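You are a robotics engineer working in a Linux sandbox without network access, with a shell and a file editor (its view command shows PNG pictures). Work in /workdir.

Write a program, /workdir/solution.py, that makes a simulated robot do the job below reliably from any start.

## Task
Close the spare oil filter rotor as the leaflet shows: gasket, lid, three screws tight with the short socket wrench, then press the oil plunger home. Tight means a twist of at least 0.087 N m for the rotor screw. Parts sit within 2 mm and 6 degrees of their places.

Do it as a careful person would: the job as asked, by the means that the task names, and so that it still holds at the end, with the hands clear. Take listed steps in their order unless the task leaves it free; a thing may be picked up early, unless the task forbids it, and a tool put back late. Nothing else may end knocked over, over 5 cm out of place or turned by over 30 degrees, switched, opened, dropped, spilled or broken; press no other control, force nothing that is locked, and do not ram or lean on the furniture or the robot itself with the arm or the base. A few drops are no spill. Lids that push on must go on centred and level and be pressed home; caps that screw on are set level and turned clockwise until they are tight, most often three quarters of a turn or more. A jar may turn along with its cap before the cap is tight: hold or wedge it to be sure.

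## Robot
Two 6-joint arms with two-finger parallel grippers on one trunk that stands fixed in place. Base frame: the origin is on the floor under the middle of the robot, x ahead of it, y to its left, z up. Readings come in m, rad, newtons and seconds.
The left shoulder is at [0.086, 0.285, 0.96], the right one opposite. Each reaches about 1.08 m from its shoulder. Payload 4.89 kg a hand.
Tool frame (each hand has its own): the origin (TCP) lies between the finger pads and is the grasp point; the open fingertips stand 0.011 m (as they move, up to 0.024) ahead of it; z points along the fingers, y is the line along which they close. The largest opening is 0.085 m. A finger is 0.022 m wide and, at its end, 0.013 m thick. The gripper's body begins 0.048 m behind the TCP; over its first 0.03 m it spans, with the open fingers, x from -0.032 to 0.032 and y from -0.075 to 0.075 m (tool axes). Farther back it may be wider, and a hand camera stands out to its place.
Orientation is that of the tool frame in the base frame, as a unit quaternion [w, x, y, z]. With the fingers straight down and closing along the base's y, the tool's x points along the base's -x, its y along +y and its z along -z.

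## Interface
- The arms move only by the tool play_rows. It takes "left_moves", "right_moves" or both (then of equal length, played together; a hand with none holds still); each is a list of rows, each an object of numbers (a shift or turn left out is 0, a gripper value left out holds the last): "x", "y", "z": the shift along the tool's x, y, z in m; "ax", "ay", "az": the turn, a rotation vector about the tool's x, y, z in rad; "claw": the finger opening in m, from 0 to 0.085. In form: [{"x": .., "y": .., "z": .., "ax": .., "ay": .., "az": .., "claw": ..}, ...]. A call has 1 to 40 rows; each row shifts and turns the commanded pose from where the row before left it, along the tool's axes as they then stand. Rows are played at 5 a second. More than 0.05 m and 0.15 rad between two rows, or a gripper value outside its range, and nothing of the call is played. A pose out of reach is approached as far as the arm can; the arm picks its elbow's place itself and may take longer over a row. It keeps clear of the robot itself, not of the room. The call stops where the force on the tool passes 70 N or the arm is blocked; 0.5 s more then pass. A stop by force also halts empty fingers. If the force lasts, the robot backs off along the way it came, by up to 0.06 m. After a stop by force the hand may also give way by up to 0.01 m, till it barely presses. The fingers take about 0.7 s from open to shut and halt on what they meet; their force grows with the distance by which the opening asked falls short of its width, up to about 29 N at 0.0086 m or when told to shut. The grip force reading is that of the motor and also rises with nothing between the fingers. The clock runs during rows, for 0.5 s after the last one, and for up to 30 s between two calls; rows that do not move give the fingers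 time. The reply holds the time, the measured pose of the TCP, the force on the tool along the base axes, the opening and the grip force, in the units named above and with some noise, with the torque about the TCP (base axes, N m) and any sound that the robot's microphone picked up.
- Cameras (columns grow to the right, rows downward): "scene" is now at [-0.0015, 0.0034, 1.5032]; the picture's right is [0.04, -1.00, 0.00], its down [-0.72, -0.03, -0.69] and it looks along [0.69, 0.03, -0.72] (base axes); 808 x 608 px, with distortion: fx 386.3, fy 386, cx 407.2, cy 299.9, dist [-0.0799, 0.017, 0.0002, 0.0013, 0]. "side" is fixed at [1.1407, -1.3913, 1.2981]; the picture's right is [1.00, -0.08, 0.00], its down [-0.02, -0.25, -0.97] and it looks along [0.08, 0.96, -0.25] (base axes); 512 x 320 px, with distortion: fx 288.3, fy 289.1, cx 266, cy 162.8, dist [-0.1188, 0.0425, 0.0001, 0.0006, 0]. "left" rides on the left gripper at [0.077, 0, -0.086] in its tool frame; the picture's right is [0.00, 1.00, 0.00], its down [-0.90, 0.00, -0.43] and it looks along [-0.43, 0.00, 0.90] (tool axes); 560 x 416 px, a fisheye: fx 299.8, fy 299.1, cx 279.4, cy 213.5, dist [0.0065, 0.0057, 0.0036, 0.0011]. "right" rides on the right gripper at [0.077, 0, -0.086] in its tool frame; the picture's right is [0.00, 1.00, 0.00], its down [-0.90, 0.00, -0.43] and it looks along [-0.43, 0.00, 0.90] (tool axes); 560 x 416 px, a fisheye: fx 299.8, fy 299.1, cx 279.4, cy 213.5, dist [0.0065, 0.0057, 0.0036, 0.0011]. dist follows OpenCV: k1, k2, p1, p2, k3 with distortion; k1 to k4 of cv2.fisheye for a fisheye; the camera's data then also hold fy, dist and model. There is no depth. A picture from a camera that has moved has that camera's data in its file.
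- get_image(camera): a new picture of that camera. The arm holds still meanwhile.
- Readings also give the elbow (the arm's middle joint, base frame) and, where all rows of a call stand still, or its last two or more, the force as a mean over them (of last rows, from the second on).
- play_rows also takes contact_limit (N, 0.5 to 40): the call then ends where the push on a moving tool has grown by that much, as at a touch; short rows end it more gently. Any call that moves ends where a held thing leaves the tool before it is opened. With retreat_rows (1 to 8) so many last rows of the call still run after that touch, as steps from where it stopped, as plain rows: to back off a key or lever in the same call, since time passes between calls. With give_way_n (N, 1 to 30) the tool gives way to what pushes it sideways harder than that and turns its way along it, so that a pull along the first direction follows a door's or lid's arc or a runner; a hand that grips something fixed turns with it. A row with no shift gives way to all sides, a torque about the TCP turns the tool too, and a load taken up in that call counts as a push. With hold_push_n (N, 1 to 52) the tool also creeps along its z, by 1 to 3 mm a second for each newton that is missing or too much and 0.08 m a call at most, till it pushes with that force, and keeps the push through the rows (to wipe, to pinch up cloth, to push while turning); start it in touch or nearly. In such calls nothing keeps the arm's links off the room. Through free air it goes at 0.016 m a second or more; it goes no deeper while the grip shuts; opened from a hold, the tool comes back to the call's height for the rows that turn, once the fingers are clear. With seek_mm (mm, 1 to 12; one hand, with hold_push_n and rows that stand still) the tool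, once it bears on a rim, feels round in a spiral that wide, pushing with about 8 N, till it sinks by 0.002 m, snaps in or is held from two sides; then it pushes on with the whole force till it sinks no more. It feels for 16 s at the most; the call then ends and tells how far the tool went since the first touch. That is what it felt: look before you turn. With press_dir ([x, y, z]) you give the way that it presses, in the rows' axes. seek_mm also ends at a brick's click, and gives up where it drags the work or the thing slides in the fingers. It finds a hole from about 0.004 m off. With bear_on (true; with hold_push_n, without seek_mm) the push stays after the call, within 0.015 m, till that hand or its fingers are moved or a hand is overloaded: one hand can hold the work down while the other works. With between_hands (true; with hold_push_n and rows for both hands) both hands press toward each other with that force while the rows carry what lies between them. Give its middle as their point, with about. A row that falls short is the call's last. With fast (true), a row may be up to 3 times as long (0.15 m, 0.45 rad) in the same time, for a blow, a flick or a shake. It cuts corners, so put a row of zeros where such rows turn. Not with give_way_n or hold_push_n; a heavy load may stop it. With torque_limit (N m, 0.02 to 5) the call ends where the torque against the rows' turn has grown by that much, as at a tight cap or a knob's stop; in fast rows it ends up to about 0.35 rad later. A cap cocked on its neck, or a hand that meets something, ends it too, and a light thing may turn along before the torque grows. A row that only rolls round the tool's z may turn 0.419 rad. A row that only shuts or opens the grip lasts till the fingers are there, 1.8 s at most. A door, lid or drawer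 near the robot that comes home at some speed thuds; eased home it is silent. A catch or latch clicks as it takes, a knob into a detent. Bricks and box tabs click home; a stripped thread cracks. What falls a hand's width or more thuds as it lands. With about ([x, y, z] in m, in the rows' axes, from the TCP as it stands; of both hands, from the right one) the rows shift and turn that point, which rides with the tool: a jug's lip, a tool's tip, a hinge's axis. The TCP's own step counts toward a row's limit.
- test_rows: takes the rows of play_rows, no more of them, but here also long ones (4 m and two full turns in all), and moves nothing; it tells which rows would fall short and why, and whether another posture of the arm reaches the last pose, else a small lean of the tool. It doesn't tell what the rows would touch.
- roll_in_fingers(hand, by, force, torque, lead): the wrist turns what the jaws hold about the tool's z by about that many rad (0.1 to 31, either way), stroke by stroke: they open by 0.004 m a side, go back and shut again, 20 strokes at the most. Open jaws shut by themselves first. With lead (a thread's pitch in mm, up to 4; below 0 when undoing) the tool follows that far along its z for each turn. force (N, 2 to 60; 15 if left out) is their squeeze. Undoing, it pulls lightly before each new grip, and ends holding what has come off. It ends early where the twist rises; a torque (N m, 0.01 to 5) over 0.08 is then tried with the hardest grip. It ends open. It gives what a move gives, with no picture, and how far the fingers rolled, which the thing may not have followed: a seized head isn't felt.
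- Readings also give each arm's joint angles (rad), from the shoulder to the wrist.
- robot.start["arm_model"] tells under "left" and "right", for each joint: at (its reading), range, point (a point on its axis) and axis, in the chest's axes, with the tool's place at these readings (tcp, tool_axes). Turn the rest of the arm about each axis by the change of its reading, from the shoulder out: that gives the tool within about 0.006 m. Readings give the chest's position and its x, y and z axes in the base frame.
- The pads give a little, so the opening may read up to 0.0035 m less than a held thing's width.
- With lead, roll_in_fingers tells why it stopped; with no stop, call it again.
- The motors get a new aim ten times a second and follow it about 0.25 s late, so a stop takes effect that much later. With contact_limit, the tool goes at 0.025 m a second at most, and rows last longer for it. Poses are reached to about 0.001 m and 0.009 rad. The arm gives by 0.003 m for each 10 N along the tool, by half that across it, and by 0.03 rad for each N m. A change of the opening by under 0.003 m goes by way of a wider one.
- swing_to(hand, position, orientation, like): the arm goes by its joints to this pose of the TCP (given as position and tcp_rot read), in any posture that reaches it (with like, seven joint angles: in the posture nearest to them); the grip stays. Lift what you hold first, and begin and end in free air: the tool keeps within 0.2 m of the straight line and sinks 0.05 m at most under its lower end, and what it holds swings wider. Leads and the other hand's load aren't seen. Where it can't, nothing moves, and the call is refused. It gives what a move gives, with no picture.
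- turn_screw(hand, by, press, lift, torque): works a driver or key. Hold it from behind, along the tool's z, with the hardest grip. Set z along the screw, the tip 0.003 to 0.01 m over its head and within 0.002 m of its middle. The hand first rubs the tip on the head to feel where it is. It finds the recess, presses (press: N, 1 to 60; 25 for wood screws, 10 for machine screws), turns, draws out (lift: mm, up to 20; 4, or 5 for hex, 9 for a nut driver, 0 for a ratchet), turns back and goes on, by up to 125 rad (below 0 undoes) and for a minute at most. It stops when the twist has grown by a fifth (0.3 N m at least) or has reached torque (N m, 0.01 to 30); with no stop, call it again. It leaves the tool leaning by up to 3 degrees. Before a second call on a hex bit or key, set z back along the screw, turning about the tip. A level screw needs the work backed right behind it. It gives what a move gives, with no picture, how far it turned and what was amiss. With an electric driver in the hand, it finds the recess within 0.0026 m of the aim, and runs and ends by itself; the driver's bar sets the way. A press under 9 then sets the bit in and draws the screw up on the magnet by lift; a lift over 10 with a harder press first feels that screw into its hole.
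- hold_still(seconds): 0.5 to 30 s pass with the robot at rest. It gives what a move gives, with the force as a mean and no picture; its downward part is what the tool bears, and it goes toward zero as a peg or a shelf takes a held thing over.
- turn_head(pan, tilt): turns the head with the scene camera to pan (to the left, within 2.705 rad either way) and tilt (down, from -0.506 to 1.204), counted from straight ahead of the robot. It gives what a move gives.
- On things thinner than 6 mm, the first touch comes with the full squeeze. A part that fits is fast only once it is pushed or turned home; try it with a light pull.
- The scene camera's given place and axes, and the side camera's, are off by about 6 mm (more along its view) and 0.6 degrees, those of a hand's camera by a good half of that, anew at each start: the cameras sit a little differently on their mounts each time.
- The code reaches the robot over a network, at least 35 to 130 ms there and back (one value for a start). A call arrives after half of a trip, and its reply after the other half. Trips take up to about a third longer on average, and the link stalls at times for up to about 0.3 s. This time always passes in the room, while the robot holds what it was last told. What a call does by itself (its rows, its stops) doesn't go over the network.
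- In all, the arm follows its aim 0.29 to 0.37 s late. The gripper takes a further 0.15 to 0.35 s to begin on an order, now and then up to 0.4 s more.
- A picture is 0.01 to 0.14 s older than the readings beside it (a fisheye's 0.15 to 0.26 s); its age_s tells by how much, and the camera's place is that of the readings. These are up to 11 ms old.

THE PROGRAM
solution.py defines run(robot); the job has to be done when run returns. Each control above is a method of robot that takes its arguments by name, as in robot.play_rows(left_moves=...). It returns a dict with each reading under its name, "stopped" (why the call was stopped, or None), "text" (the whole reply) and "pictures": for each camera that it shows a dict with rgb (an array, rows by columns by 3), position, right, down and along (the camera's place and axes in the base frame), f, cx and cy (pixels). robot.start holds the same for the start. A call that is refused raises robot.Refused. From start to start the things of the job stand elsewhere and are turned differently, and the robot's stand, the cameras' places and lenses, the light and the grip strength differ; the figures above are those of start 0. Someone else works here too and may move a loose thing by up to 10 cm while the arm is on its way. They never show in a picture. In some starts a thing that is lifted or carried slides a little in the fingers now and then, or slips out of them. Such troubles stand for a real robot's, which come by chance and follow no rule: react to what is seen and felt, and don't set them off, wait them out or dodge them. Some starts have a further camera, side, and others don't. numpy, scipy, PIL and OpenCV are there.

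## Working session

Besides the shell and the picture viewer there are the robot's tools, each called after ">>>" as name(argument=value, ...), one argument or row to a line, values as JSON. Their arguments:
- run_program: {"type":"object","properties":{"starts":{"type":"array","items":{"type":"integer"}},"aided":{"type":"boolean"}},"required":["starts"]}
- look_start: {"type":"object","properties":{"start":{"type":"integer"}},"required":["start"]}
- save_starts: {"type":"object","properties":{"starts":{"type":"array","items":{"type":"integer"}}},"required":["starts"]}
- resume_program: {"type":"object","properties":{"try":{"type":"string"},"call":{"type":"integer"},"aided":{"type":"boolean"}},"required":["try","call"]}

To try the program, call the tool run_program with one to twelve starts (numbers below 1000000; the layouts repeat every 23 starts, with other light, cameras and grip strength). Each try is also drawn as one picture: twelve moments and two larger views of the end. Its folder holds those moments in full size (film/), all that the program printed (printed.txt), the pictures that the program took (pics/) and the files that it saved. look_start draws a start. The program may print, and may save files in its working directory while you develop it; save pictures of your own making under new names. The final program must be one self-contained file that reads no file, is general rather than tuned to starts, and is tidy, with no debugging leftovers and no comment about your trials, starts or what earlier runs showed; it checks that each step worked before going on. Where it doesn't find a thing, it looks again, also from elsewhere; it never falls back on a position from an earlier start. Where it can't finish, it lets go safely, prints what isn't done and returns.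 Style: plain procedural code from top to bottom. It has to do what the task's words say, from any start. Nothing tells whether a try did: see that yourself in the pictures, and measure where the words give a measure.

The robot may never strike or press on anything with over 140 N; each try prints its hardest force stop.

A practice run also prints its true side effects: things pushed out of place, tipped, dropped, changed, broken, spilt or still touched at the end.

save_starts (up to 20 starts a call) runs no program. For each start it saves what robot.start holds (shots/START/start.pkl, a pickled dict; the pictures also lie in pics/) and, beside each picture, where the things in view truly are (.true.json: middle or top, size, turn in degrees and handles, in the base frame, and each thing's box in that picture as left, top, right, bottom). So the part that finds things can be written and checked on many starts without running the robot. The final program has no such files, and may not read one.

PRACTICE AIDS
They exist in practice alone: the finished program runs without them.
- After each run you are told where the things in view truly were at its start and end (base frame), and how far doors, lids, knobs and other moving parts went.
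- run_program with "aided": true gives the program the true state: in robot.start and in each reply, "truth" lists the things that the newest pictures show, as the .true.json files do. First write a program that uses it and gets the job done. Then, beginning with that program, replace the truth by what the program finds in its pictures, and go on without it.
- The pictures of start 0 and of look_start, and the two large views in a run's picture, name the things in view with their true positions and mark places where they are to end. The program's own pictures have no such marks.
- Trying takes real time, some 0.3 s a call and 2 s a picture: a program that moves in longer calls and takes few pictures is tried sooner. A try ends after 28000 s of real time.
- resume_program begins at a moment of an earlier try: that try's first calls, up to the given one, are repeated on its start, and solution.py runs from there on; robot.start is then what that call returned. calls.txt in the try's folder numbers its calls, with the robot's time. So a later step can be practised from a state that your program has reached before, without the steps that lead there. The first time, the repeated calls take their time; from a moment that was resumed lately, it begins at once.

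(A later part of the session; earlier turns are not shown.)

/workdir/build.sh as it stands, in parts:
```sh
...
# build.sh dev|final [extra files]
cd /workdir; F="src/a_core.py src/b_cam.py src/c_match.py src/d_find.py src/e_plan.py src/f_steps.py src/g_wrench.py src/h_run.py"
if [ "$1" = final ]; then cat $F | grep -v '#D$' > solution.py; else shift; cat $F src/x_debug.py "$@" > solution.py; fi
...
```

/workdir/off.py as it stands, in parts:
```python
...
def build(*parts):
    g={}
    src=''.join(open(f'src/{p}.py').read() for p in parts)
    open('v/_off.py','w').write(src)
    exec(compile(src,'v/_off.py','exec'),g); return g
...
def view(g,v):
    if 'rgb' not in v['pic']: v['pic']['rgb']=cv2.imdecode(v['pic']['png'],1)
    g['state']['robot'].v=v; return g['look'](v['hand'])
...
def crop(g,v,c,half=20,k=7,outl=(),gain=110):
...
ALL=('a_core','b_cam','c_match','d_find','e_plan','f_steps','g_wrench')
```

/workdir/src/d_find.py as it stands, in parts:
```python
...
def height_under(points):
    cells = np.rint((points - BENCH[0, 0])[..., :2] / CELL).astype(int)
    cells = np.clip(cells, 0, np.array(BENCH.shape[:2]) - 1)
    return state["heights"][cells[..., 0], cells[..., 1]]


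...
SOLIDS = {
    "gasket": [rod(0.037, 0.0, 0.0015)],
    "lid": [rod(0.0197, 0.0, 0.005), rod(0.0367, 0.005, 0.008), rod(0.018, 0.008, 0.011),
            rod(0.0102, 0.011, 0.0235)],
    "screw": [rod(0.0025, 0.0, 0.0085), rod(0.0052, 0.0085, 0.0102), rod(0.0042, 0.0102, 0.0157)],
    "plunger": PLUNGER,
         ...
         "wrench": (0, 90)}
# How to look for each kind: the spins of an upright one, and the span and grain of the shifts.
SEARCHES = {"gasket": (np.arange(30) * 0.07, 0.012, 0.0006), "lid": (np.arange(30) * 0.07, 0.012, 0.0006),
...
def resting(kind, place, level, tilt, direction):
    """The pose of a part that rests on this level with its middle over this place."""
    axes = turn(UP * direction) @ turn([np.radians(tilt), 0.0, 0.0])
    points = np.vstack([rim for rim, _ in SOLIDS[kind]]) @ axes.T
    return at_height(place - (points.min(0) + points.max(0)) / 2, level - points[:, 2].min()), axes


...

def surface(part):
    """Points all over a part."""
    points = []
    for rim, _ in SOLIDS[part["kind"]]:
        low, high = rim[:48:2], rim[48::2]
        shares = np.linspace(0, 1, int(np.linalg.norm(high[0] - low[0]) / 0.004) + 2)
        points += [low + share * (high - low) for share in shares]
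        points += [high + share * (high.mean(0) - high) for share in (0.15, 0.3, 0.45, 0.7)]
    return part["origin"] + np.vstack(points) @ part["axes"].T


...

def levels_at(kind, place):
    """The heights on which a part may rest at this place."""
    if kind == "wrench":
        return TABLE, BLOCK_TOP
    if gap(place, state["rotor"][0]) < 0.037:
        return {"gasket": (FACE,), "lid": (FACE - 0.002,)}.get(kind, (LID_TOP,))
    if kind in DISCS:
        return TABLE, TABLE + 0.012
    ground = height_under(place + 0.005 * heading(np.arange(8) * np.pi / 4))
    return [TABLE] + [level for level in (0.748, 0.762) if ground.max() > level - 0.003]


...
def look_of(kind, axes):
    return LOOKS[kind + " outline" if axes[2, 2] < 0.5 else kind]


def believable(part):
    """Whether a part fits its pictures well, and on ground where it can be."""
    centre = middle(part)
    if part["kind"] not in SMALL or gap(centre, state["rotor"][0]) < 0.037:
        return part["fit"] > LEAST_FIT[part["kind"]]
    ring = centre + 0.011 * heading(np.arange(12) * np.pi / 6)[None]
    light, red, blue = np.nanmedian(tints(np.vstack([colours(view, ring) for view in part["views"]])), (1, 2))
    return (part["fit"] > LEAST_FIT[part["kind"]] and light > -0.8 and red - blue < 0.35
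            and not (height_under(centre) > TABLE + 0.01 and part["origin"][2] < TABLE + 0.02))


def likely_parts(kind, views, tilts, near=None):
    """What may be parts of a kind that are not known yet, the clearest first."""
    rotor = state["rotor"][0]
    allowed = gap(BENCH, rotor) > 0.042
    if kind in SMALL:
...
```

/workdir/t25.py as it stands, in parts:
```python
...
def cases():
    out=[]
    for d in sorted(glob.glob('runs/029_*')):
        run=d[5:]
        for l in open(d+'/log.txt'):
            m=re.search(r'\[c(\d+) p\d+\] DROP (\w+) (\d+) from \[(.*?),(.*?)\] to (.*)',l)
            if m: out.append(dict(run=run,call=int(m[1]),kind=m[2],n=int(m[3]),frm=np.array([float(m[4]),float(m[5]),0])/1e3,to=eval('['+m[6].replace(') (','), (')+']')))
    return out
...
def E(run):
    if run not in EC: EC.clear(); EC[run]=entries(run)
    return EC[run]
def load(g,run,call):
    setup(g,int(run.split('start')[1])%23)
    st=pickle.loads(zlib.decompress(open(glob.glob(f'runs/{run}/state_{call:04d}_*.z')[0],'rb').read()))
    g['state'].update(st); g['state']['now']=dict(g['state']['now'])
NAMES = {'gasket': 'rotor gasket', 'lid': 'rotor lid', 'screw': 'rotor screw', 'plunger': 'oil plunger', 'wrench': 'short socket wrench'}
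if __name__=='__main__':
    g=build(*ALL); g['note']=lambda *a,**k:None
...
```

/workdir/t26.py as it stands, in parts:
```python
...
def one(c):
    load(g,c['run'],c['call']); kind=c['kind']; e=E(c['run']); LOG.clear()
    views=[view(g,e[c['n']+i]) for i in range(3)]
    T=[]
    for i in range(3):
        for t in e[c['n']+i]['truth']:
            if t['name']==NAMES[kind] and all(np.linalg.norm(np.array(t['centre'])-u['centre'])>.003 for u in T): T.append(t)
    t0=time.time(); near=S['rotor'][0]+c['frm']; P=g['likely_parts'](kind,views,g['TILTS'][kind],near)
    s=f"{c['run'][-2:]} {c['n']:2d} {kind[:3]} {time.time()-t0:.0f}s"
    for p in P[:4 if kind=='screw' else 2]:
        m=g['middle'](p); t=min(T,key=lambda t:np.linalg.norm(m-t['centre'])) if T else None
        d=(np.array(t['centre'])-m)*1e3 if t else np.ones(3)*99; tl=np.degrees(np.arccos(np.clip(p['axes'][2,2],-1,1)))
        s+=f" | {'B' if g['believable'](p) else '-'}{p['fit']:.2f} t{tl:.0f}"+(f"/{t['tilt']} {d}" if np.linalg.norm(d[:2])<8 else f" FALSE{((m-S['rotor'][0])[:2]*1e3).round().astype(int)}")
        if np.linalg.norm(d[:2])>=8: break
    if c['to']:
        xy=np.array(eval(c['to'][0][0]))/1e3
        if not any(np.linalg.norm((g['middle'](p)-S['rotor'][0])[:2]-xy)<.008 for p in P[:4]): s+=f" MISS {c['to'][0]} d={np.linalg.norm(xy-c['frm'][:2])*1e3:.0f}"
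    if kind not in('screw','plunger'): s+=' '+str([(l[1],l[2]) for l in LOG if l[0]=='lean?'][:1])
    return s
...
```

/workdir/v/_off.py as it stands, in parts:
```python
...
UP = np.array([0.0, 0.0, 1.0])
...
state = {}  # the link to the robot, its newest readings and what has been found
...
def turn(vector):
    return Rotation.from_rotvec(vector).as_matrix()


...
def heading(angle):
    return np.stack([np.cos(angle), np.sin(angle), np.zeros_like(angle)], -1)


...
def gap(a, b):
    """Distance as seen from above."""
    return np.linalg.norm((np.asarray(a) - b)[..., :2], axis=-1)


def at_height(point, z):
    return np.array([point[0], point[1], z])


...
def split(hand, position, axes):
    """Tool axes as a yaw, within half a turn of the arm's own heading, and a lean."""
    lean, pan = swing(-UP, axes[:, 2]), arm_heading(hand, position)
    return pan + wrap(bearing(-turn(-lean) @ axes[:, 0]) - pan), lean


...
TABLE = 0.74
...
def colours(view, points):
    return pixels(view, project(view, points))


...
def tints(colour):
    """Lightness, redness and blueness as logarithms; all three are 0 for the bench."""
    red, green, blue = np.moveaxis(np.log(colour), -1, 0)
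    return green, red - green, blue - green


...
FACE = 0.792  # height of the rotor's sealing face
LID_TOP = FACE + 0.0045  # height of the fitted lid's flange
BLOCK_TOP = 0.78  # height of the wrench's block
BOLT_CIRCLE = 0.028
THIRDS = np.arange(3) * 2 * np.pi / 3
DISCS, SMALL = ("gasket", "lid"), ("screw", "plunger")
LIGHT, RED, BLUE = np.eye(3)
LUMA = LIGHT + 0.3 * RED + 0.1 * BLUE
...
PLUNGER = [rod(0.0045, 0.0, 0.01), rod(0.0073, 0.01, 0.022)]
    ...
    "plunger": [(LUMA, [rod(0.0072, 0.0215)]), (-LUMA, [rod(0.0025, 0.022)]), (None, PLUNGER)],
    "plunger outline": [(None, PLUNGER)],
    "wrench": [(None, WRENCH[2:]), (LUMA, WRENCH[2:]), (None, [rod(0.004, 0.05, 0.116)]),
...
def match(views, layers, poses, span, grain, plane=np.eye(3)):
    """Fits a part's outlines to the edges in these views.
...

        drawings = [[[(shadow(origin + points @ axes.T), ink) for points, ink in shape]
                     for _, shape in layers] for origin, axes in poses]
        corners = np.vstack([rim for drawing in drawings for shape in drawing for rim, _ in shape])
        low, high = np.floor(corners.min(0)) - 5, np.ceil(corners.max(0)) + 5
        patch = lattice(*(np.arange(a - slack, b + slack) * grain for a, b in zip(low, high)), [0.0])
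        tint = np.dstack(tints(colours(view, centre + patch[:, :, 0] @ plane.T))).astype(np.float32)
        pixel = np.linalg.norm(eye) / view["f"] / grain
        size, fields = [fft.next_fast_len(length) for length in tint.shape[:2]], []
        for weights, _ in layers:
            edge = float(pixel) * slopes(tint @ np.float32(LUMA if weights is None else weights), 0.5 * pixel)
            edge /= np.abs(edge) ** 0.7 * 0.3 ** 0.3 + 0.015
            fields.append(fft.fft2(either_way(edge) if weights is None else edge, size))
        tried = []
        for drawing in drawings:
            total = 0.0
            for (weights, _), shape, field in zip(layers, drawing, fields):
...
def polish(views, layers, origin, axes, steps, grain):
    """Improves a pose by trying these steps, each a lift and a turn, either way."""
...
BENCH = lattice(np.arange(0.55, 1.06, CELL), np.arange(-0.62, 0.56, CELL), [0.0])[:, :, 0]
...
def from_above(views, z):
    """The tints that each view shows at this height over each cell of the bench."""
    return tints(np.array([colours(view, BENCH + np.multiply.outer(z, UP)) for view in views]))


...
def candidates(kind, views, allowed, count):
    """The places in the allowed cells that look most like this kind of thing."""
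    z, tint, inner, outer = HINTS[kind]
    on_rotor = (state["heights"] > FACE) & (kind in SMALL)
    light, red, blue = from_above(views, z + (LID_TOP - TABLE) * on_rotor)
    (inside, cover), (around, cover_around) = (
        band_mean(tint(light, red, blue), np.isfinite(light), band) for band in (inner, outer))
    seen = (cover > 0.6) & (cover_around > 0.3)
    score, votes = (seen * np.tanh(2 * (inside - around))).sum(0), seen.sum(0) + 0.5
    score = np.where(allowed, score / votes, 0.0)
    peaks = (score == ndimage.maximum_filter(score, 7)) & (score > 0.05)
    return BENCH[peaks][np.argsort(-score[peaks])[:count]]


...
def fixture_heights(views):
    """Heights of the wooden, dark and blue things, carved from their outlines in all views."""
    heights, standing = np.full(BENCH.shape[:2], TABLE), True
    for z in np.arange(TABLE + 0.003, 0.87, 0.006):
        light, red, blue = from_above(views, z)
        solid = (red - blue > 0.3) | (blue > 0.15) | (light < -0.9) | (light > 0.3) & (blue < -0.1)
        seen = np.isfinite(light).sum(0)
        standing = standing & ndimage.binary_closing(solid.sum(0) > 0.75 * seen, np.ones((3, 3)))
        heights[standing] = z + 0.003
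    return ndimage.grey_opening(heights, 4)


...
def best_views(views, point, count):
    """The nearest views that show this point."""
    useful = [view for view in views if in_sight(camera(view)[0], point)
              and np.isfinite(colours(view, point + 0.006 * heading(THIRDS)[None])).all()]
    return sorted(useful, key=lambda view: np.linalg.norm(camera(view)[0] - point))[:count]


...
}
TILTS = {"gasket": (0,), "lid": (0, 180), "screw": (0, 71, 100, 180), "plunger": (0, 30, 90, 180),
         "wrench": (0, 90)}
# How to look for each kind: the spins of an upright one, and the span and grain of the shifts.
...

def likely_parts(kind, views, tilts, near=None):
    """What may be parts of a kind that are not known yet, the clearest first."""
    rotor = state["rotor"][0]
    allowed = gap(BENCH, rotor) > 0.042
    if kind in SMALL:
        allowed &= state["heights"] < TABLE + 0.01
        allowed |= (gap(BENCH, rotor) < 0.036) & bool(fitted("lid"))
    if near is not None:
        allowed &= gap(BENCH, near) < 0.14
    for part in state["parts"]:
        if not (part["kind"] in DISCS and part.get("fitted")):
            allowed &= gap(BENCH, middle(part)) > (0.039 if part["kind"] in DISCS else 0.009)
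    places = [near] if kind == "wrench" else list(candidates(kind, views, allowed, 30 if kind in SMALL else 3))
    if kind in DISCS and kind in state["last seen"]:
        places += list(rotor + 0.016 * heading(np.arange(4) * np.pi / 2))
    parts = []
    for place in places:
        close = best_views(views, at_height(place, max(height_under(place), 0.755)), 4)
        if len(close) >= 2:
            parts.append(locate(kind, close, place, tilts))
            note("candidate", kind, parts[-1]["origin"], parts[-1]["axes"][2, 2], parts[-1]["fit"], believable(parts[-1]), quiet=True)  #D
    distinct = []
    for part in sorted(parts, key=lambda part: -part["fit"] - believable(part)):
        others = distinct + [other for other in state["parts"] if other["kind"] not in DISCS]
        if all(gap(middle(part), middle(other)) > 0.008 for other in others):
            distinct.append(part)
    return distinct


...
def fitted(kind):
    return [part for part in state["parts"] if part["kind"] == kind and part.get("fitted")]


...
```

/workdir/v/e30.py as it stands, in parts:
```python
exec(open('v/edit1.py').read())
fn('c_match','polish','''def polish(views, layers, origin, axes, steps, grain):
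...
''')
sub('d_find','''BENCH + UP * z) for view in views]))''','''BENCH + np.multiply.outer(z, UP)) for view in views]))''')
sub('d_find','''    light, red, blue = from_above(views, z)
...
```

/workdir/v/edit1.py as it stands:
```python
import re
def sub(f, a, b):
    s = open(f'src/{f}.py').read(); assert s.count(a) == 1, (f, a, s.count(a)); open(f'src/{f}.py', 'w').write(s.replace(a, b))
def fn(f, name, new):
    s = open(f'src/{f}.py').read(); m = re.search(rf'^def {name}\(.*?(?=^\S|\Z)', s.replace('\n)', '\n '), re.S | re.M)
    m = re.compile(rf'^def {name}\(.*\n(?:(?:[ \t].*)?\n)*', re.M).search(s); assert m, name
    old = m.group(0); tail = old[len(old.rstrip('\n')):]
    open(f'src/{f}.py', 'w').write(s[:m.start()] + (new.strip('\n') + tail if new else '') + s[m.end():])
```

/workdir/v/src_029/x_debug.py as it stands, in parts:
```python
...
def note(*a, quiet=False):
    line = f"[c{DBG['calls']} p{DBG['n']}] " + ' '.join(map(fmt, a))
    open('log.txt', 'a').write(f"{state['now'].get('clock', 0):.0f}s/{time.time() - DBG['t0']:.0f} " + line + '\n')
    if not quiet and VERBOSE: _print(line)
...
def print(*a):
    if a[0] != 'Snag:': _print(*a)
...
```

View /workdir/v/out.png

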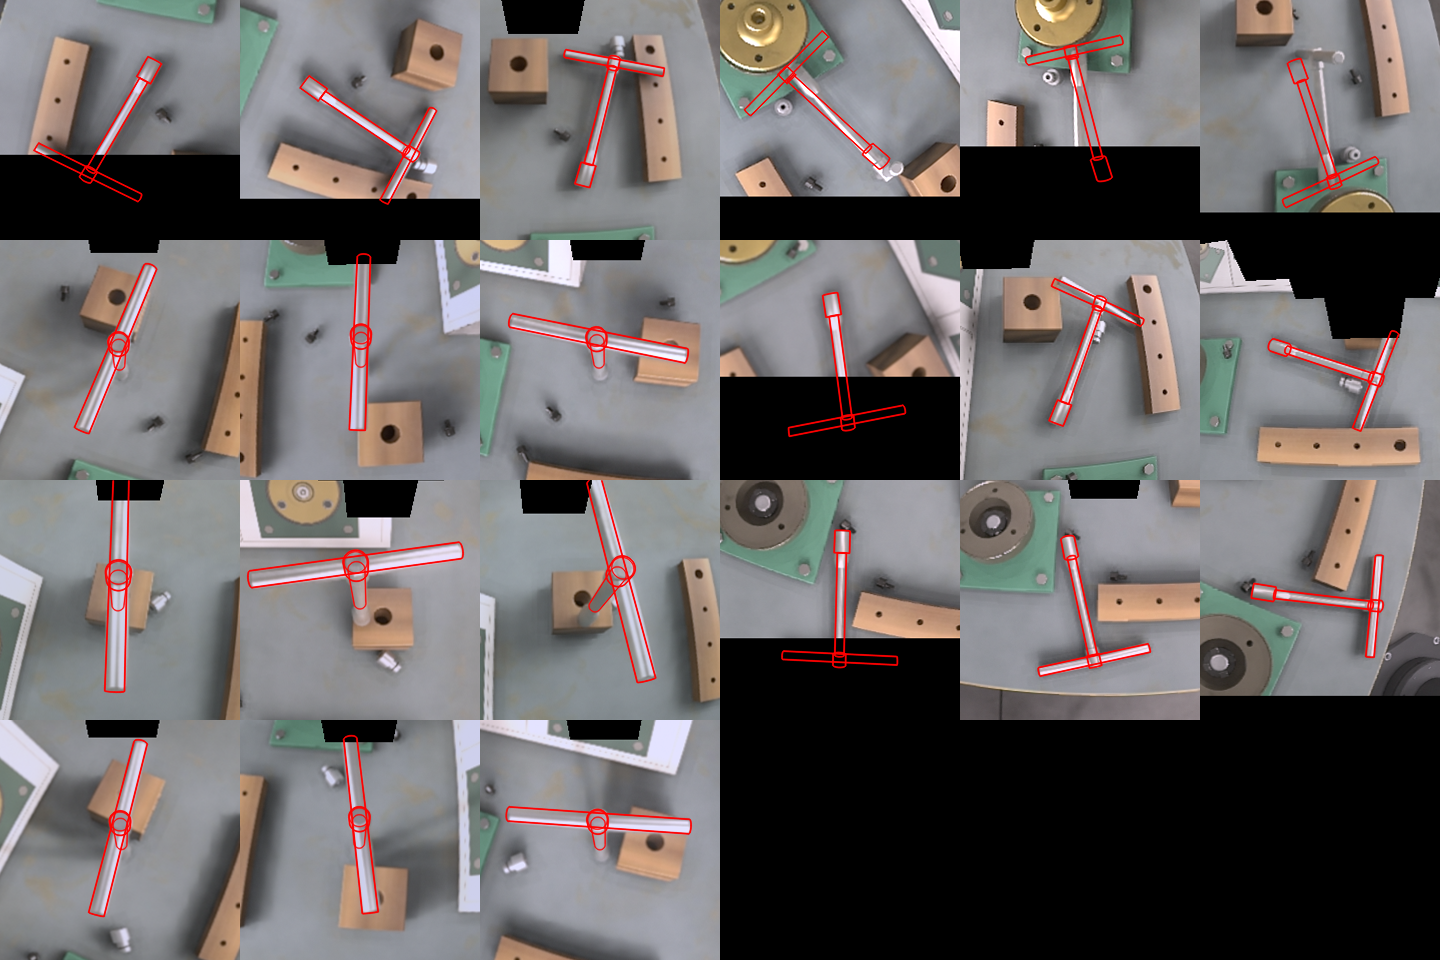

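```bash
cd /workdir; cat > v/e31.py <<'E'
exec(open('v/edit1.py').read())
s=open('src/d_find.py').read()
a=s.index('# How to look for each kind'); b=s.index('def surface(')
s=s[:a]+'''# How to look for each kind: the spins of an upright one, the span and the grain of the shifts,
# the least fit that counts, and by how much a tilted one has to fit better.
SEARCHES = {
    "gasket": (np.arange(30) * 0.07, 0.012, 0.0006, 0.25, 0.0),
    "lid": (np.arange(30) * 0.07, 0.012, 0.0006, 0.25, 0.0),
    "screw": ((0.0,), 0.005, 0.0004, 0.38, 0.06),
    "plunger": ((0.0,), 0.005, 0.0004, 0.36, 0.04),
    "wrench": (np.arange(24) * np.pi / 24, 0.08, 0.0016, 0.17, 0.2),
}
LEAST_FIT = {kind: row[3] for kind, row in SEARCHES.items()}


def rims(kind):
    return np.vstack([rim for rim, _ in SOLIDS[kind]])


def length(kind):
    return rims(kind)[:, 2].max()


def resting(kind, place, level, tilt, direction):
    """The pose of a part that rests on this level with its middle over this place."""
    axes = turn(UP * direction) @ turn([np.radians(tilt), 0.0, 0.0])
    return at_height(place - axes[:, 2] * length(kind) / 2, level - (rims(kind) @ axes[2]).min()), axes


def middle(part):
    return part["origin"] + part["axes"][:, 2] * length(part["kind"]) / 2


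'''+s[b:]
open('src/d_find.py','w').write(s)
sub('e_plan','''    points = np.vstack([rim for rim, _ in SOLIDS[kind]])
    return 0.043 - ((points - hold[0])''','''    return 0.043 - ((rims(kind) - hold[0])''')
sub('c_match','for length in tint.shape[:2]]','for count in tint.shape[:2]]'); sub('c_match','next_fast_len(length)','next_fast_len(count)')
fn('d_find','levels_at','''def levels_at(kind, place):
    """The heights on which a part may rest at this place."""
    if kind == "wrench":
        return TABLE, BLOCK_FLOOR, BLOCK_TOP
    if gap(place, state["rotor"][0]) < 0.037:
        return {"gasket": (FACE,), "lid": (FACE - 0.002,)}.get(kind, (LID_TOP,))
    if kind == "gasket":
        return TABLE, TABLE + 0.012
    ground = height_under(place + 0.005 * heading(np.arange(8) * np.pi / 4)).max()
    return [TABLE] + [level for level in (0.748, 0.752 if kind == "lid" else 0.762) if ground > level - 0.003]
''')
sub('c_match','''BLOCK_TOP = 0.78  # height of the wrench's block''','''BLOCK_FLOOR, BLOCK_TOP = 0.744, 0.78  # heights of the hole in the wrench's block''')
fn('d_find','locate','''def refined(views, layers, origin, axes, may_lean):
    """The pose of a large part made exact; it is taken to lean only where that fits clearly better."""
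    level = leaning = origin, axes, 0.0
    for size in (1.0, 0.3):
        spin = [(0.0, 0.03 * size * UP)]
        lean = [(0.003 * size, 0.0 * UP)] + [(0.0, 0.07 * size * way) for way in np.eye(3)[:2]]
        level = polish(views, layers, *level[:2], spin, 0.0005)
        if may_lean:
            leaning = polish(views, layers, *leaning[:2], spin + lean, 0.0005)
    note("lean?", round(level[2], 3), round(leaning[2], 3), np.degrees(np.arccos(leaning[1][2, 2])), quiet=True)  #D
    return leaning if leaning[2] > 1.06 * level[2] else level


def locate(kind, views, place, tilts):
    """The part of this kind near this place, in the pose that fits the views best."""
    spins, span, grain, least, handicap = SEARCHES[kind]
    parts = []
    for tilt in tilts:
        ways = np.linspace(0, 2 * np.pi, max(16, 2 * len(spins)), endpoint=False) if tilt % 180 else spins
        for level in levels_at(kind, place):
            poses = [resting(kind, place, level, tilt, way) for way in ways]
            layers = look_of(kind, poses[0][1])
            origin, axes, fit = match(views, layers, poses, span, grain)
            if kind not in SMALL and fit > 0.7 * least:
                origin, axes, fit = refined(views, layers, origin, axes, kind in DISCS or tilt)
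            parts.append(dict(kind=kind, origin=origin, axes=axes, fit=fit - handicap * (tilt > 0), views=views))
    return max(parts, key=lambda part: part["fit"])
''')
fn('d_find','believable','''def believable(part):
    """Whether a part fits its pictures well and has the right colours in and around it."""
    kind, centre = part["kind"], middle(part)
    ring = (0.032 if kind in DISCS else 0.011) * heading(np.arange(12) * np.pi / 6)[None]
    seen = np.vstack([colours(view, centre + ring) for view in part["views"]])
    if part["fit"] < LEAST_FIT[kind] or np.isnan(seen).all():
        return False
    light, red, blue = np.nanmedian(tints(seen), (1, 2))
    if kind in DISCS:
        return (red < -0.1) == (kind == "gasket")
    if kind == "wrench" or gap(centre, state["rotor"][0]) < 0.037:
        return True
    buried = height_under(centre) > TABLE + 0.01 and part["origin"][2] < TABLE + 0.02
    return light > -0.8 and red - blue < 0.35 and not buried
''')
E
python3 v/e31.py; export OMP_NUM_THREADS=1 OPENBLAS_NUM_THREADS=1; time python3 t26.py screw,plunger
```

```text
23 28 scr 3s | B0.64 t180/0 [0.7 0.6 0.1] | B0.44 t0 FALSE[ 3 -2]
23 32 scr 3s | B0.65 t180/0 [2.  0.2 0.1] | B0.56 t180 FALSE[ 1 -2]
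23 40 plu 2s | -0.35 t180 FALSE[3 2] MISS ('[26.0,-201.0]', 0.747, 90) d=159
24 28 scr 3s | B0.73 t180/0 [-0.4  1.2  0.1] | B0.59 t180 FALSE[ 2 -2]
24 32 scr 2s | B0.58 t180/71 [ 3.4 -1.8 -3.9] | -0.48 t180 FALSE[-44 -42]
24 36 scr 3s | B0.75 t180/0 [-0.2  0.9  0.1] | B0.60 t180 FALSE[ 1 -2] MISS ('[-53.0,159.0]', 0.745, 100) d=153
24 40 plu 2s | -0.33 t90/90 [2.4 1.1 0.7] | -0.17 t90 FALSE[ 112 -195]
25 32 scr 3s | B0.72 t180/180 [0.4 0.4 0.1] | B0.61 t180 FALSE[ 1 -1]
25 40 scr 3s | B0.52 t180 FALSE[1 2]
25 48 plu 2s | B0.47 t180/180 [0.8 0.6 0. ] | B0.38 t180 FALSE[4 2]
26 62 scr 4s | B0.50 t180 FALSE[-43 -44]
26 66 scr 3s | B0.55 t71/71 [-0.2 -0.9 -0.9] | B0.52 t180 FALSE[-43 -44]
26 71 plu 2s | B0.37 t180/90 [-0.8  1.5 -3. ] | -0.24 t180 FALSE[ 42 -46]
27 28 scr 3s | B0.54 t180 FALSE[1 1] MISS ('[-270.0,8.0]', 0.004, 71) d=252
27 32 scr 4s | B0.60 t180 FALSE[ 2 -1] MISS ('[-155.0,181.0]', 0.005, 102) d=205
27 36 scr 3s | B0.67 t180 FALSE[-1  0]
27 40 plu 3s | B0.38 t180 FALSE[1 3] MISS ('[-14.0,-194.0]', 0.748, 90) d=140
28 70 scr 2s | B0.68 t180/0 [-1.4 -0.3  0.1] | -0.23 t0 FALSE[  47 -221]
28 74 scr 3s | B0.41 t100 FALSE[-59 -94] MISS ('[-69.0,-34.0]', 0.744, 71) d=15
28 78 scr 2s | B0.65 t180/0 [-1.5 -0.9  0.1] | B0.65 t180/0 [-1.3  1.5  0.1] | B0.48 t71/71 [-0.5 -0.2 -0.9] | -0.55 t180 FALSE[-45 -43]
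28 82 plu 2s | B0.36 t180/90 [-0.3  5.3 -3. ] | -0.22 t180 FALSE[ 42 -45]
29 66 scr 2s | B0.67 t180/0 [0.4 0.5 0.1] | B0.43 t0 FALSE[-28 164]
29 70 scr 2s | B0.67 t180/0 [ 1.2 -1.5  0.1] | B0.63 t71/71 [ 0.6  1.4 -0.9] | -0.34 t100 FALSE[-72 -94]
29 74 scr 2s | B0.63 t71/71 [ 0.2  1.4 -0.9] | B0.60 t71/100 [0.6 1.1 0.1] | -0.52 t180 FALSE[-45 -44]
29 78 plu 2s | B0.69 t0/0 [0.9 1.3 0. ] | -0.32 t180 FALSE[-47 -44]
30 29 scr 3s | B0.58 t180 FALSE[ 2 -1] MISS ('[-14.0,17.0]', 0.805, 0) d=5
30 33 scr 3s | B0.66 t180 FALSE[0 0]
30 37 scr 3s | B0.65 t71/71 [-0.4  0.4 -0.9] | B0.54 t180 FALSE[2 0]
30 41 plu 2s | B0.40 t180 FALSE[3 1] MISS ('[27.0,-207.0]', 0.747, 77) d=188
31 47 scr 3s | B0.68 t100/97 [ 0.4  0.6 -0.5] | B0.50 t100 FALSE[-94 140]
31 51 scr 4s | B0.68 t180/0 [0.6 0.4 0.1] | -0.49 t180 FALSE[-44 -44]
31 59 scr 3s | B0.62 t100/97 [ 0.4  1.  -0.5] | B0.61 t180/0 [0.2 1.8 0.1] | B0.58 t71/102 [ 1.9 -4.4 -7.9] | B0.47 t71 FALSE[-73 -94]
31 63 plu 2s | -0.28 t180 FALSE[ 41 -46] MISS ('[-71.0,344.0]', 0.748, 90) d=388
32 28 scr 3s | B0.55 t0 FALSE[-1 -1]
32 32 scr 4s | B0.55 t100/100 [-0.  -0.1 -0.5] | B0.50 t180/0 [-1.4 -0.4  0.7] | B0.49 t180 FALSE[ 1 -1]
32 36 scr 3s | B0.56 t100/100 [-0.2 -0.  -0.5] | B0.53 t180 FALSE[-44 -44] MISS ('[-25.0,-24.0]', 0.805, 0) d=12
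32 40 plu 3s | -0.36 t90/90 [-0.2  0.   0.7] | -0.35 t180 FALSE[-1  3]
33 62 scr 2s | -0.42 t0 FALSE[22 88]
33 66 scr 3s | B0.52 t71/70 [ 0.3 -0.1 -0.9] | B0.41 t0/0 [ 1.1 -0.2  0.1] | -0.38 t0 FALSE[26 92]
33 70 scr 2s | B0.52 t100/70 [ 1.   0.6 -1.5] | B0.51 t180/0 [0.7 0.1 0.1] | B0.44 t180 FALSE[ 42 -46]
34 70 scr 3s | B0.70 t100/100 [ 1.3  1.  -0.5] | B0.69 t100/100 [ 1.2  0.2 -0.5] | B0.45 t71 FALSE[-72 -94]
34 74 scr 3s | B0.67 t180/180 [0.2 0.1 0.1] | B0.64 t100/100 [ 1.2  0.2 -0.5] | -0.49 t0 FALSE[-42 -44]
34 78 plu 2s | -0.36 t180/90 [-1.4  3.4 -3. ] | -0.19 t180 FALSE[ 45 -47]
real	1m0.401s
user	1m55.774s
sys	0m1.156s
```

```bash
cd /workdir; cat > v/e32.py <<'E'
exec(open('v/edit1.py').read())
sub('d_find','''"screw": (0, 71, 100, 180), "plunger": (0, 30, 90, 180),
         "wrench": (0, 90)}''','''"screw": (0, 71, 100), "plunger": (0, 30, 90), "wrench": (0, 90)}''')
sub('d_find','''(gap(BENCH, rotor) < 0.036) & bool''','''(np.abs(gap(BENCH, rotor) - 0.025) < 0.011) & bool''')
sub('c_match','''"plunger outline": [(None, PLUNGER)]''','''"plunger outline": [(None, PLUNGER), (LUMA, PLUNGER)]''')
E
python3 v/e32.py; cat > t28.py <<'E'
from t25 import *
g=build(*ALL); LOG=[]; g['note']=lambda *a,**k:LOG.append(a); S=g['state']
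np.set_printoptions(precision=1,suppress=True,linewidth=200)
import multiprocessing as mp
def one(c):
    load(g,c['run'],c['call']); kind=c['kind']; e=E(c['run']); LOG.clear()
    views=[view(g,e[c['n']+i]) for i in range(3)]; rot=S['rotor'][0]
    T=[]
    for i in range(3):
        for t in e[c['n']+i]['truth']:
            if t['name']==NAMES[kind] and all(np.linalg.norm(np.array(t['centre'])-u['centre'])>.003 for u in T): T.append(t)
    near=rot+c['frm']; P=g['likely_parts'](kind,views,g['TILTS'][kind],near); ims=[]
    s=f"{c['run'][-2:]} {c['n']:2d}"; tl=lambda p:np.degrees(np.arccos(np.clip(p['axes'][2,2],-1,1)))
    def show(p,m,txt):
        vs=(p['views'] if p else views)[:3]; vs=vs+vs[:1]*(3-len(vs))
        r=[crop(g,v,m,20,3,[(g['look_of'](kind,p['axes'])[:1],p['origin'],p['axes'],(255,0,0))] if p and i==0 else []) for i,v in enumerate(vs)]
        r=np.hstack(r); cv2.putText(r,s[:5]+' '+txt,(2,12),0,0.4,(255,255,0)); ims.append(r)
    used=set()
    for t in T:
        if g['gap'](near,t['centre'])>0.13 or any(g['gap'](g['middle'](p),t['centre'])<.004 for p in S['parts']): continue
        M=[i for i,p in enumerate(P) if g['gap'](g['middle'](p),t['centre'])<.007]
        if M:
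            p=P[M[0]]; used|=set(M); d=(np.array(t['centre'])-g['middle'](p))*1e3; B=g['believable'](p)
            bad=not B or abs(tl(p)-t['tilt'])>12 or np.linalg.norm(d)>2.5
            s+=f" | {'B' if B else '-'}{p['fit']:.2f}"+(f" t{tl(p):.0f}/{t['tilt']} {d}" if bad else '')
            if bad: show(p,g['middle'](p),f"{p['fit']:.2f} t{t['tilt']}")
        else: s+=f" | MISS t{t['tilt']} {((t['centre']-rot)[:2]*1e3).round()}"; show(None,np.array(t['centre']),'miss')
    F=[p for i,p in enumerate(P) if i not in used and all(g['gap'](g['middle'](p),t['centre'])>.007 for t in T)]
    if F and g['believable'](F[0]): p=F[0]; s+=f" || FALSE {p['fit']:.2f} t{tl(p):.0f} {((g['middle'](p)-rot)[:2]*1e3).round()}"; show(p,g['middle'](p),f"false {p['fit']:.2f}")
    return s,ims
if __name__=='__main__':
    C=[c for c in cases() if c['kind'] in sys.argv[1].split(',')]
    with mp.Pool(2) as p: R=p.map(one,C,1)
    print('\n'.join(r[0] for r in R)); ims=[i for r in R for i in r[1]]; ims+=[ims[0]*0]*(-len(ims)%4)
    cv2.imwrite('v/out.png',np.vstack([np.hstack(ims[i:i+4]) for i in range(0,len(ims),4)])[...,::-1])
E
export OMP_NUM_THREADS=1 OPENBLAS_NUM_THREADS=1; time python3 t28.py screw,plunger
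```

```text
23 28 | B0.49
23 32 | B0.56 | B0.43 t0/71 [ 1.1  6.4 -3.9]
23 40
24 28 | B0.55
24 32 | B0.56
24 36 | B0.58 || FALSE 0.46 t71 [-73. -94.]
24 40 | -0.35 t90/90 [1.8 0.9 0.7]
25 32 | B0.54 t0/180 [2.4 1.4 0.1] || FALSE 0.44 t71 [-47.  81.]
25 40 | MISS t95 [ -27. -140.]
25 48 | B0.37 t30/180 [ 3.3  5.6 -0.8]
26 62 | -0.38 t0/100 [-3.4 -4.3 -2.9]
26 66 | B0.55 | -0.37 t100/100 [-0.2 -1.5 -0.5] || FALSE 0.40 t71 [59. 13.]
26 71 | B0.38
27 28
27 32 || FALSE 0.44 t100 [-58. -93.]
27 36 | B0.60 t71/102 [0.1 0.9 0.1] || FALSE 0.42 t71 [-69. -94.]
27 40
28 70 | B0.53
28 74 | -0.38 t71/71 [-1.8 -0.8 -0.9] || FALSE 0.41 t100 [-59. -94.]
28 78 | B0.49 | B0.64 | B0.48
28 82 | -0.35 t90/90 [-0.9  2.4  0.7]
29 66 | B0.61 || FALSE 0.43 t0 [-28. 164.]
29 70 | B0.60 | B0.63
29 74 | B0.60 t71/100 [0.6 1.1 0.1] | B0.63
29 78 | B0.69
30 29 | -0.23 t71/0 [-0.1 -2.3  3.6] || FALSE 0.46 t71 [-72. -94.]
30 33 | -0.34 t71/0 [-0.1 -2.9  3.6] | -0.37 t0/70 [ 3.7 -2.4 -3.3] || FALSE 0.41 t100 [-62. -93.]
30 37 | -0.26 t0/0 [-0.6  0.   0.7] | B0.65 | MISS t70 [24.  4.] || FALSE 0.41 t100 [-58. -94.]
30 41
31 47 | B0.68 || FALSE 0.50 t100 [-94. 140.]
31 51 | B0.54
31 59 | B0.62 | B0.60 || FALSE 0.47 t71 [-73. -94.]
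31 63
32 28 | B0.40
32 32 | B0.55 | B0.48 t71/0 [ 1.6 -1.9  3.6] || FALSE 0.42 t100 [-72. -94.]
32 36 | B0.56 | B0.46 | B0.46 t71/0 [ 1.8 -1.7  3.6] || FALSE 0.42 t71 [-72. -94.]
32 40 | B0.42
33 62 | -0.35 t0/0 [ 1.1 -0.3  0.1]
33 66 | B0.41 | B0.52
33 70 | -0.37 t0/0 [0.6 0.4 0.1] | B0.52 t100/70 [ 1.   0.6 -1.5]
34 70 | B0.69 | B0.70 || FALSE 0.45 t71 [-72. -94.]
34 74 | B0.57 t0/180 [ 0.2 -0.2  0.1]
34 78 | B0.45
real	0m50.189s
user	1m36.614s
sys	0m0.911s
```

View /workdir/v/out.png

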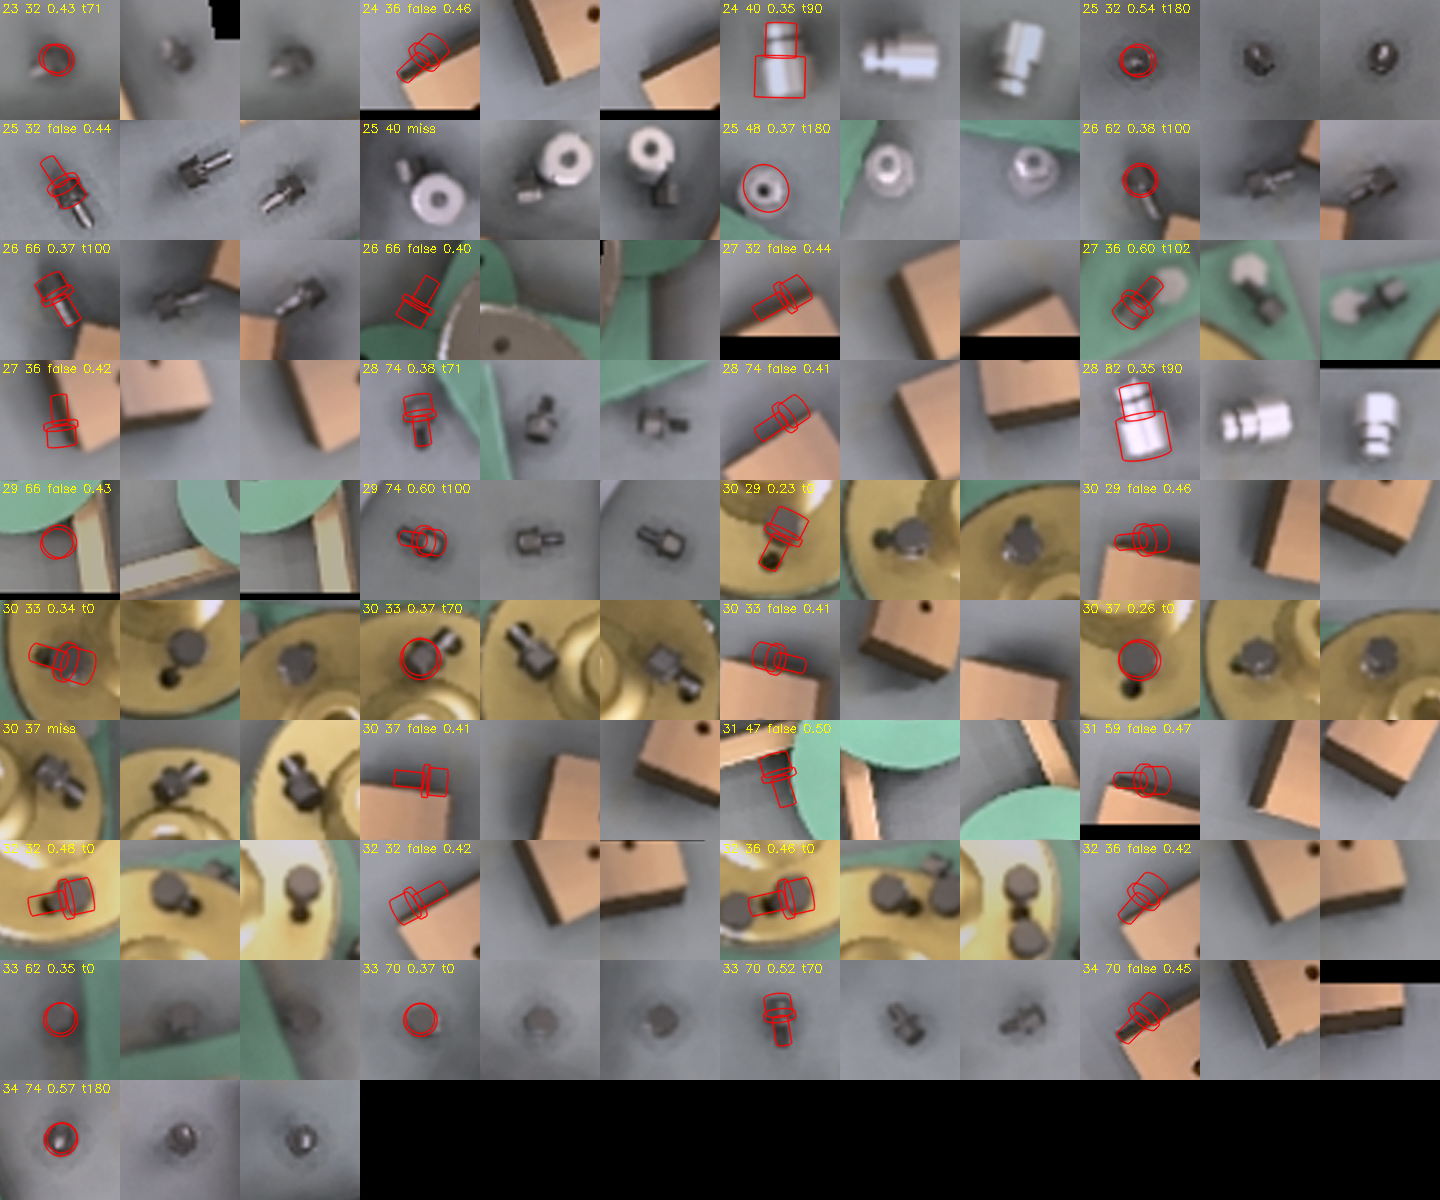

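```bash
cd /workdir; cat > v/e33.py <<'E'
exec(open('v/edit1.py').read())
sub('d_find','''    on_rotor = (state["heights"] > FACE) & (kind in SMALL)
    light, red, blue = from_above(views, z + (LID_TOP - TABLE) * on_rotor)
''','''    light, red, blue = from_above(views, z)
''')
sub('d_find','''BENCH + np.multiply.outer(z, UP)) for''','''BENCH + UP * z) for''')
s=open('src/b_cam.py').read()
s+='''

def without_wood(view):
    """A view with the wooden and brass things blanked, whose shaded sides look like dark parts."""
    _, red, blue = tints(cv2.blur(view["colour"], (3, 3)))
    return dict(view, colour=np.where((red - blue > WOOD)[..., None], np.float32(np.nan), view["colour"]))
WOOD = 0.35
'''
open('src/b_cam.py','w').write(s)
fn('d_find','levels_at','''def levels_at(kind, place):
    """The heights on which a part may rest at this place."""
    if kind == "wrench":
        return TABLE, BLOCK_FLOOR, BLOCK_TOP
    if gap(place, state["rotor"][0]) < 0.037:
        return (FACE if kind == "gasket" else FACE - 0.002,)
    if kind == "gasket":
        return TABLE, TABLE + 0.012
    ground = height_under(place + 0.005 * heading(np.arange(8) * np.pi / 4)).max()
    return (TABLE, 0.748) if ground > 0.745 else (TABLE,)
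''')
fn('d_find','likely_parts','''def strays(kind, views):
    """What may be small parts that have come to rest on the fitted lid."""
    for angle in np.arange(12) * np.pi / 6:
        place = at_height(state["rotor"][0], LID_TOP) + 0.026 * heading(angle)
        close = best_views(views, place + 0.008 * UP, 4)
        if len(close) >= 2:
            poses = [resting(kind, place, LID_TOP, 90 * (way > 0), way * np.pi / 6) for way in range(13)]
            origin, axes, fit = match(close, [(STRAY, SOLIDS[kind])], poses, 0.007, 0.0004)
            yield dict(kind=kind, origin=origin, axes=axes, fit=fit * SK, views=close, stray=True)
STRAY = BLUE; SK = 1.0


def likely_parts(kind, views, tilts, near=None):
    """What may be parts of a kind that are not known yet, the clearest first."""
    rotor, parts = state["rotor"][0], []
    allowed = gap(BENCH, rotor) > 0.042
    if near is not None:
        allowed &= gap(BENCH, near) < 0.14
    for part in state["parts"]:
        allowed &= gap(BENCH, middle(part)) > (0.039 if part["kind"] in DISCS else 0.009)
    if kind in SMALL:
        parts += strays(kind, views) if fitted("lid") else []
        places = candidates(kind, views, allowed & (state["heights"] < TABLE + 0.01), 30)
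        views = [without_wood(view) for view in views]
    elif kind in DISCS:
        places = list(candidates(kind, views, allowed, 3))
        places += list(rotor + 0.014 * heading(np.arange(4) * np.pi / 2)) if kind in state["last seen"] else []
    else:
        places = [near]
    for place in places:
        close = best_views(views, at_height(place, max(height_under(place), 0.755)), 4)
        if len(close) >= 2:
            parts.append(locate(kind, close, place, tilts))
            note("candidate", kind, parts[-1]["origin"], parts[-1]["axes"][2, 2], parts[-1]["fit"], believable(parts[-1]), quiet=True)  #D
    distinct = []
    for part in sorted(parts, key=lambda part: -part["fit"] - believable(part)):
        others = distinct + [other for other in state["parts"] if other["kind"] not in DISCS]
        if all(gap(middle(part), middle(other)) > 0.008 for other in others):
            distinct.append(part)
    return distinct
''')
sub('d_find','''kind == "wrench" or gap(centre, state["rotor"][0]) < 0.037''','''kind == "wrench" or "stray" in part''')
sub('d_find','0.0004, 0.38, 0.06','0.0004, 0.3, 0.04'); sub('d_find','0.0004, 0.36, 0.04','0.0004, 0.3, 0.0')
sub('d_find','''              and np.isfinite(colours(view, point + 0.006 * heading(THIRDS)[None])).all()]''','''              and np.isfinite(colours(view, point + 0.006 * heading(THIRDS)[None])).mean() > 0.5]''')
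E
python3 v/e33.py; export OMP_NUM_THREADS=1 OPENBLAS_NUM_THREADS=1; time python3 t28.py screw,plunger
```

```text
23 28 | B0.49 || FALSE 0.35 t71 [-37.  58.]
23 32 | B0.56 | B0.43 t0/71 [ 1.1  6.4 -3.9] || FALSE 0.36 t90 [-16.  -6.]
23 40 || FALSE 0.32 t90 [ 46. -37.]
24 28 | B0.55 || FALSE 0.32 t90 [-17.  -6.]
24 32 | B0.58 || FALSE 0.39 t71 [ 59. -39.]
24 36 | B0.58 || FALSE 0.36 t90 [-16.  -6.]
24 40 | B0.39
25 32 | B0.54 t0/180 [2.4 1.4 0.1] || FALSE 0.46 t71 [-47.  81.]
25 40 | MISS t95 [ -27. -140.] || FALSE 0.37 t71 [ 59. -39.]
25 48 | B0.41 t30/180 [ 3.3  5.6 -0.8]
26 62 | B0.38 || FALSE 0.37 t100 [58. 12.]
26 66 | B0.57 | B0.38 || FALSE 0.42 t71 [59. 13.]
26 71 | B0.42
27 28 || FALSE 0.36 t90 [-15.  -8.]
27 32 || FALSE 0.31 t90 [-15.  -6.]
27 36 | B0.62 t71/102 [0.1 0.9 0.1] || FALSE 0.31 t71 [ 58. -44.]
27 40 || FALSE 0.32 t90 [ 46. -37.]
28 70 | B0.53
28 74 | B0.40 || FALSE 0.41 t71 [-40.  46.]
28 78 | B0.49 | B0.64 | B0.50
28 82 | B0.39 t90/90 [-0.9  2.4  0.7]
29 66 | B0.61 || FALSE 0.36 t0 [-28. 165.]
29 70 | B0.60 | B0.65 || FALSE 0.30 t100 [-63. -20.]
29 74 | B0.57 t71/100 [0.9 1.  0.1] | B0.65 || FALSE 0.31 t71 [-57. -11.]
29 78 | B0.69 t30/0 [-1.2  6.2 -0.8]
30 29 | B0.58
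30 33 | B0.59 | B0.41 t0/70 [ 1.4 -1.5 -3.3] || FALSE 0.31 t71 [ 58. -27.]
30 37 | B0.60 | B0.67 | B0.41 t0/70 [ 3.   0.7 -3.3] || FALSE 0.31 t71 [ 59. -40.]
30 41
31 47 | B0.70 || FALSE 0.39 t71 [-118.  104.]
31 51 | B0.54 || FALSE 0.35 t71 [ 59. -43.]
31 59 | B0.64 | B0.60 || FALSE 0.40 t100 [-116.   92.]
31 63
32 28 | B0.51 || FALSE 0.34 t90 [-17.  -6.]
32 32 | B0.65 | B0.38 t0/0 [-0.6 -2.6  0.7] || FALSE 0.35 t90 [-18.  -6.]
32 36 | B0.54 | MISS t0 [-25. -24.] | B0.39 t0/0 [-0.6 -2.4  0.7] || FALSE 0.34 t90 [-19.  -4.]
32 40 | B0.46 || FALSE 0.35 t90 [ 45. -36.]
33 62 | B0.35
33 66 | B0.41 | B0.54
33 70 | B0.37 | B0.54 t100/70 [ 1.   0.6 -1.5] || FALSE 0.30 t71 [ 59. -41.]
34 70 | B0.71 | B0.72 || FALSE 0.39 t71 [-45.  57.]
34 74 | B0.57 t0/180 [ 0.2 -0.2  0.1] || FALSE 0.36 t71 [-43.  56.]
34 78 | B0.49
real	0m49.887s
user	1m35.200s
sys	0m1.026s
```

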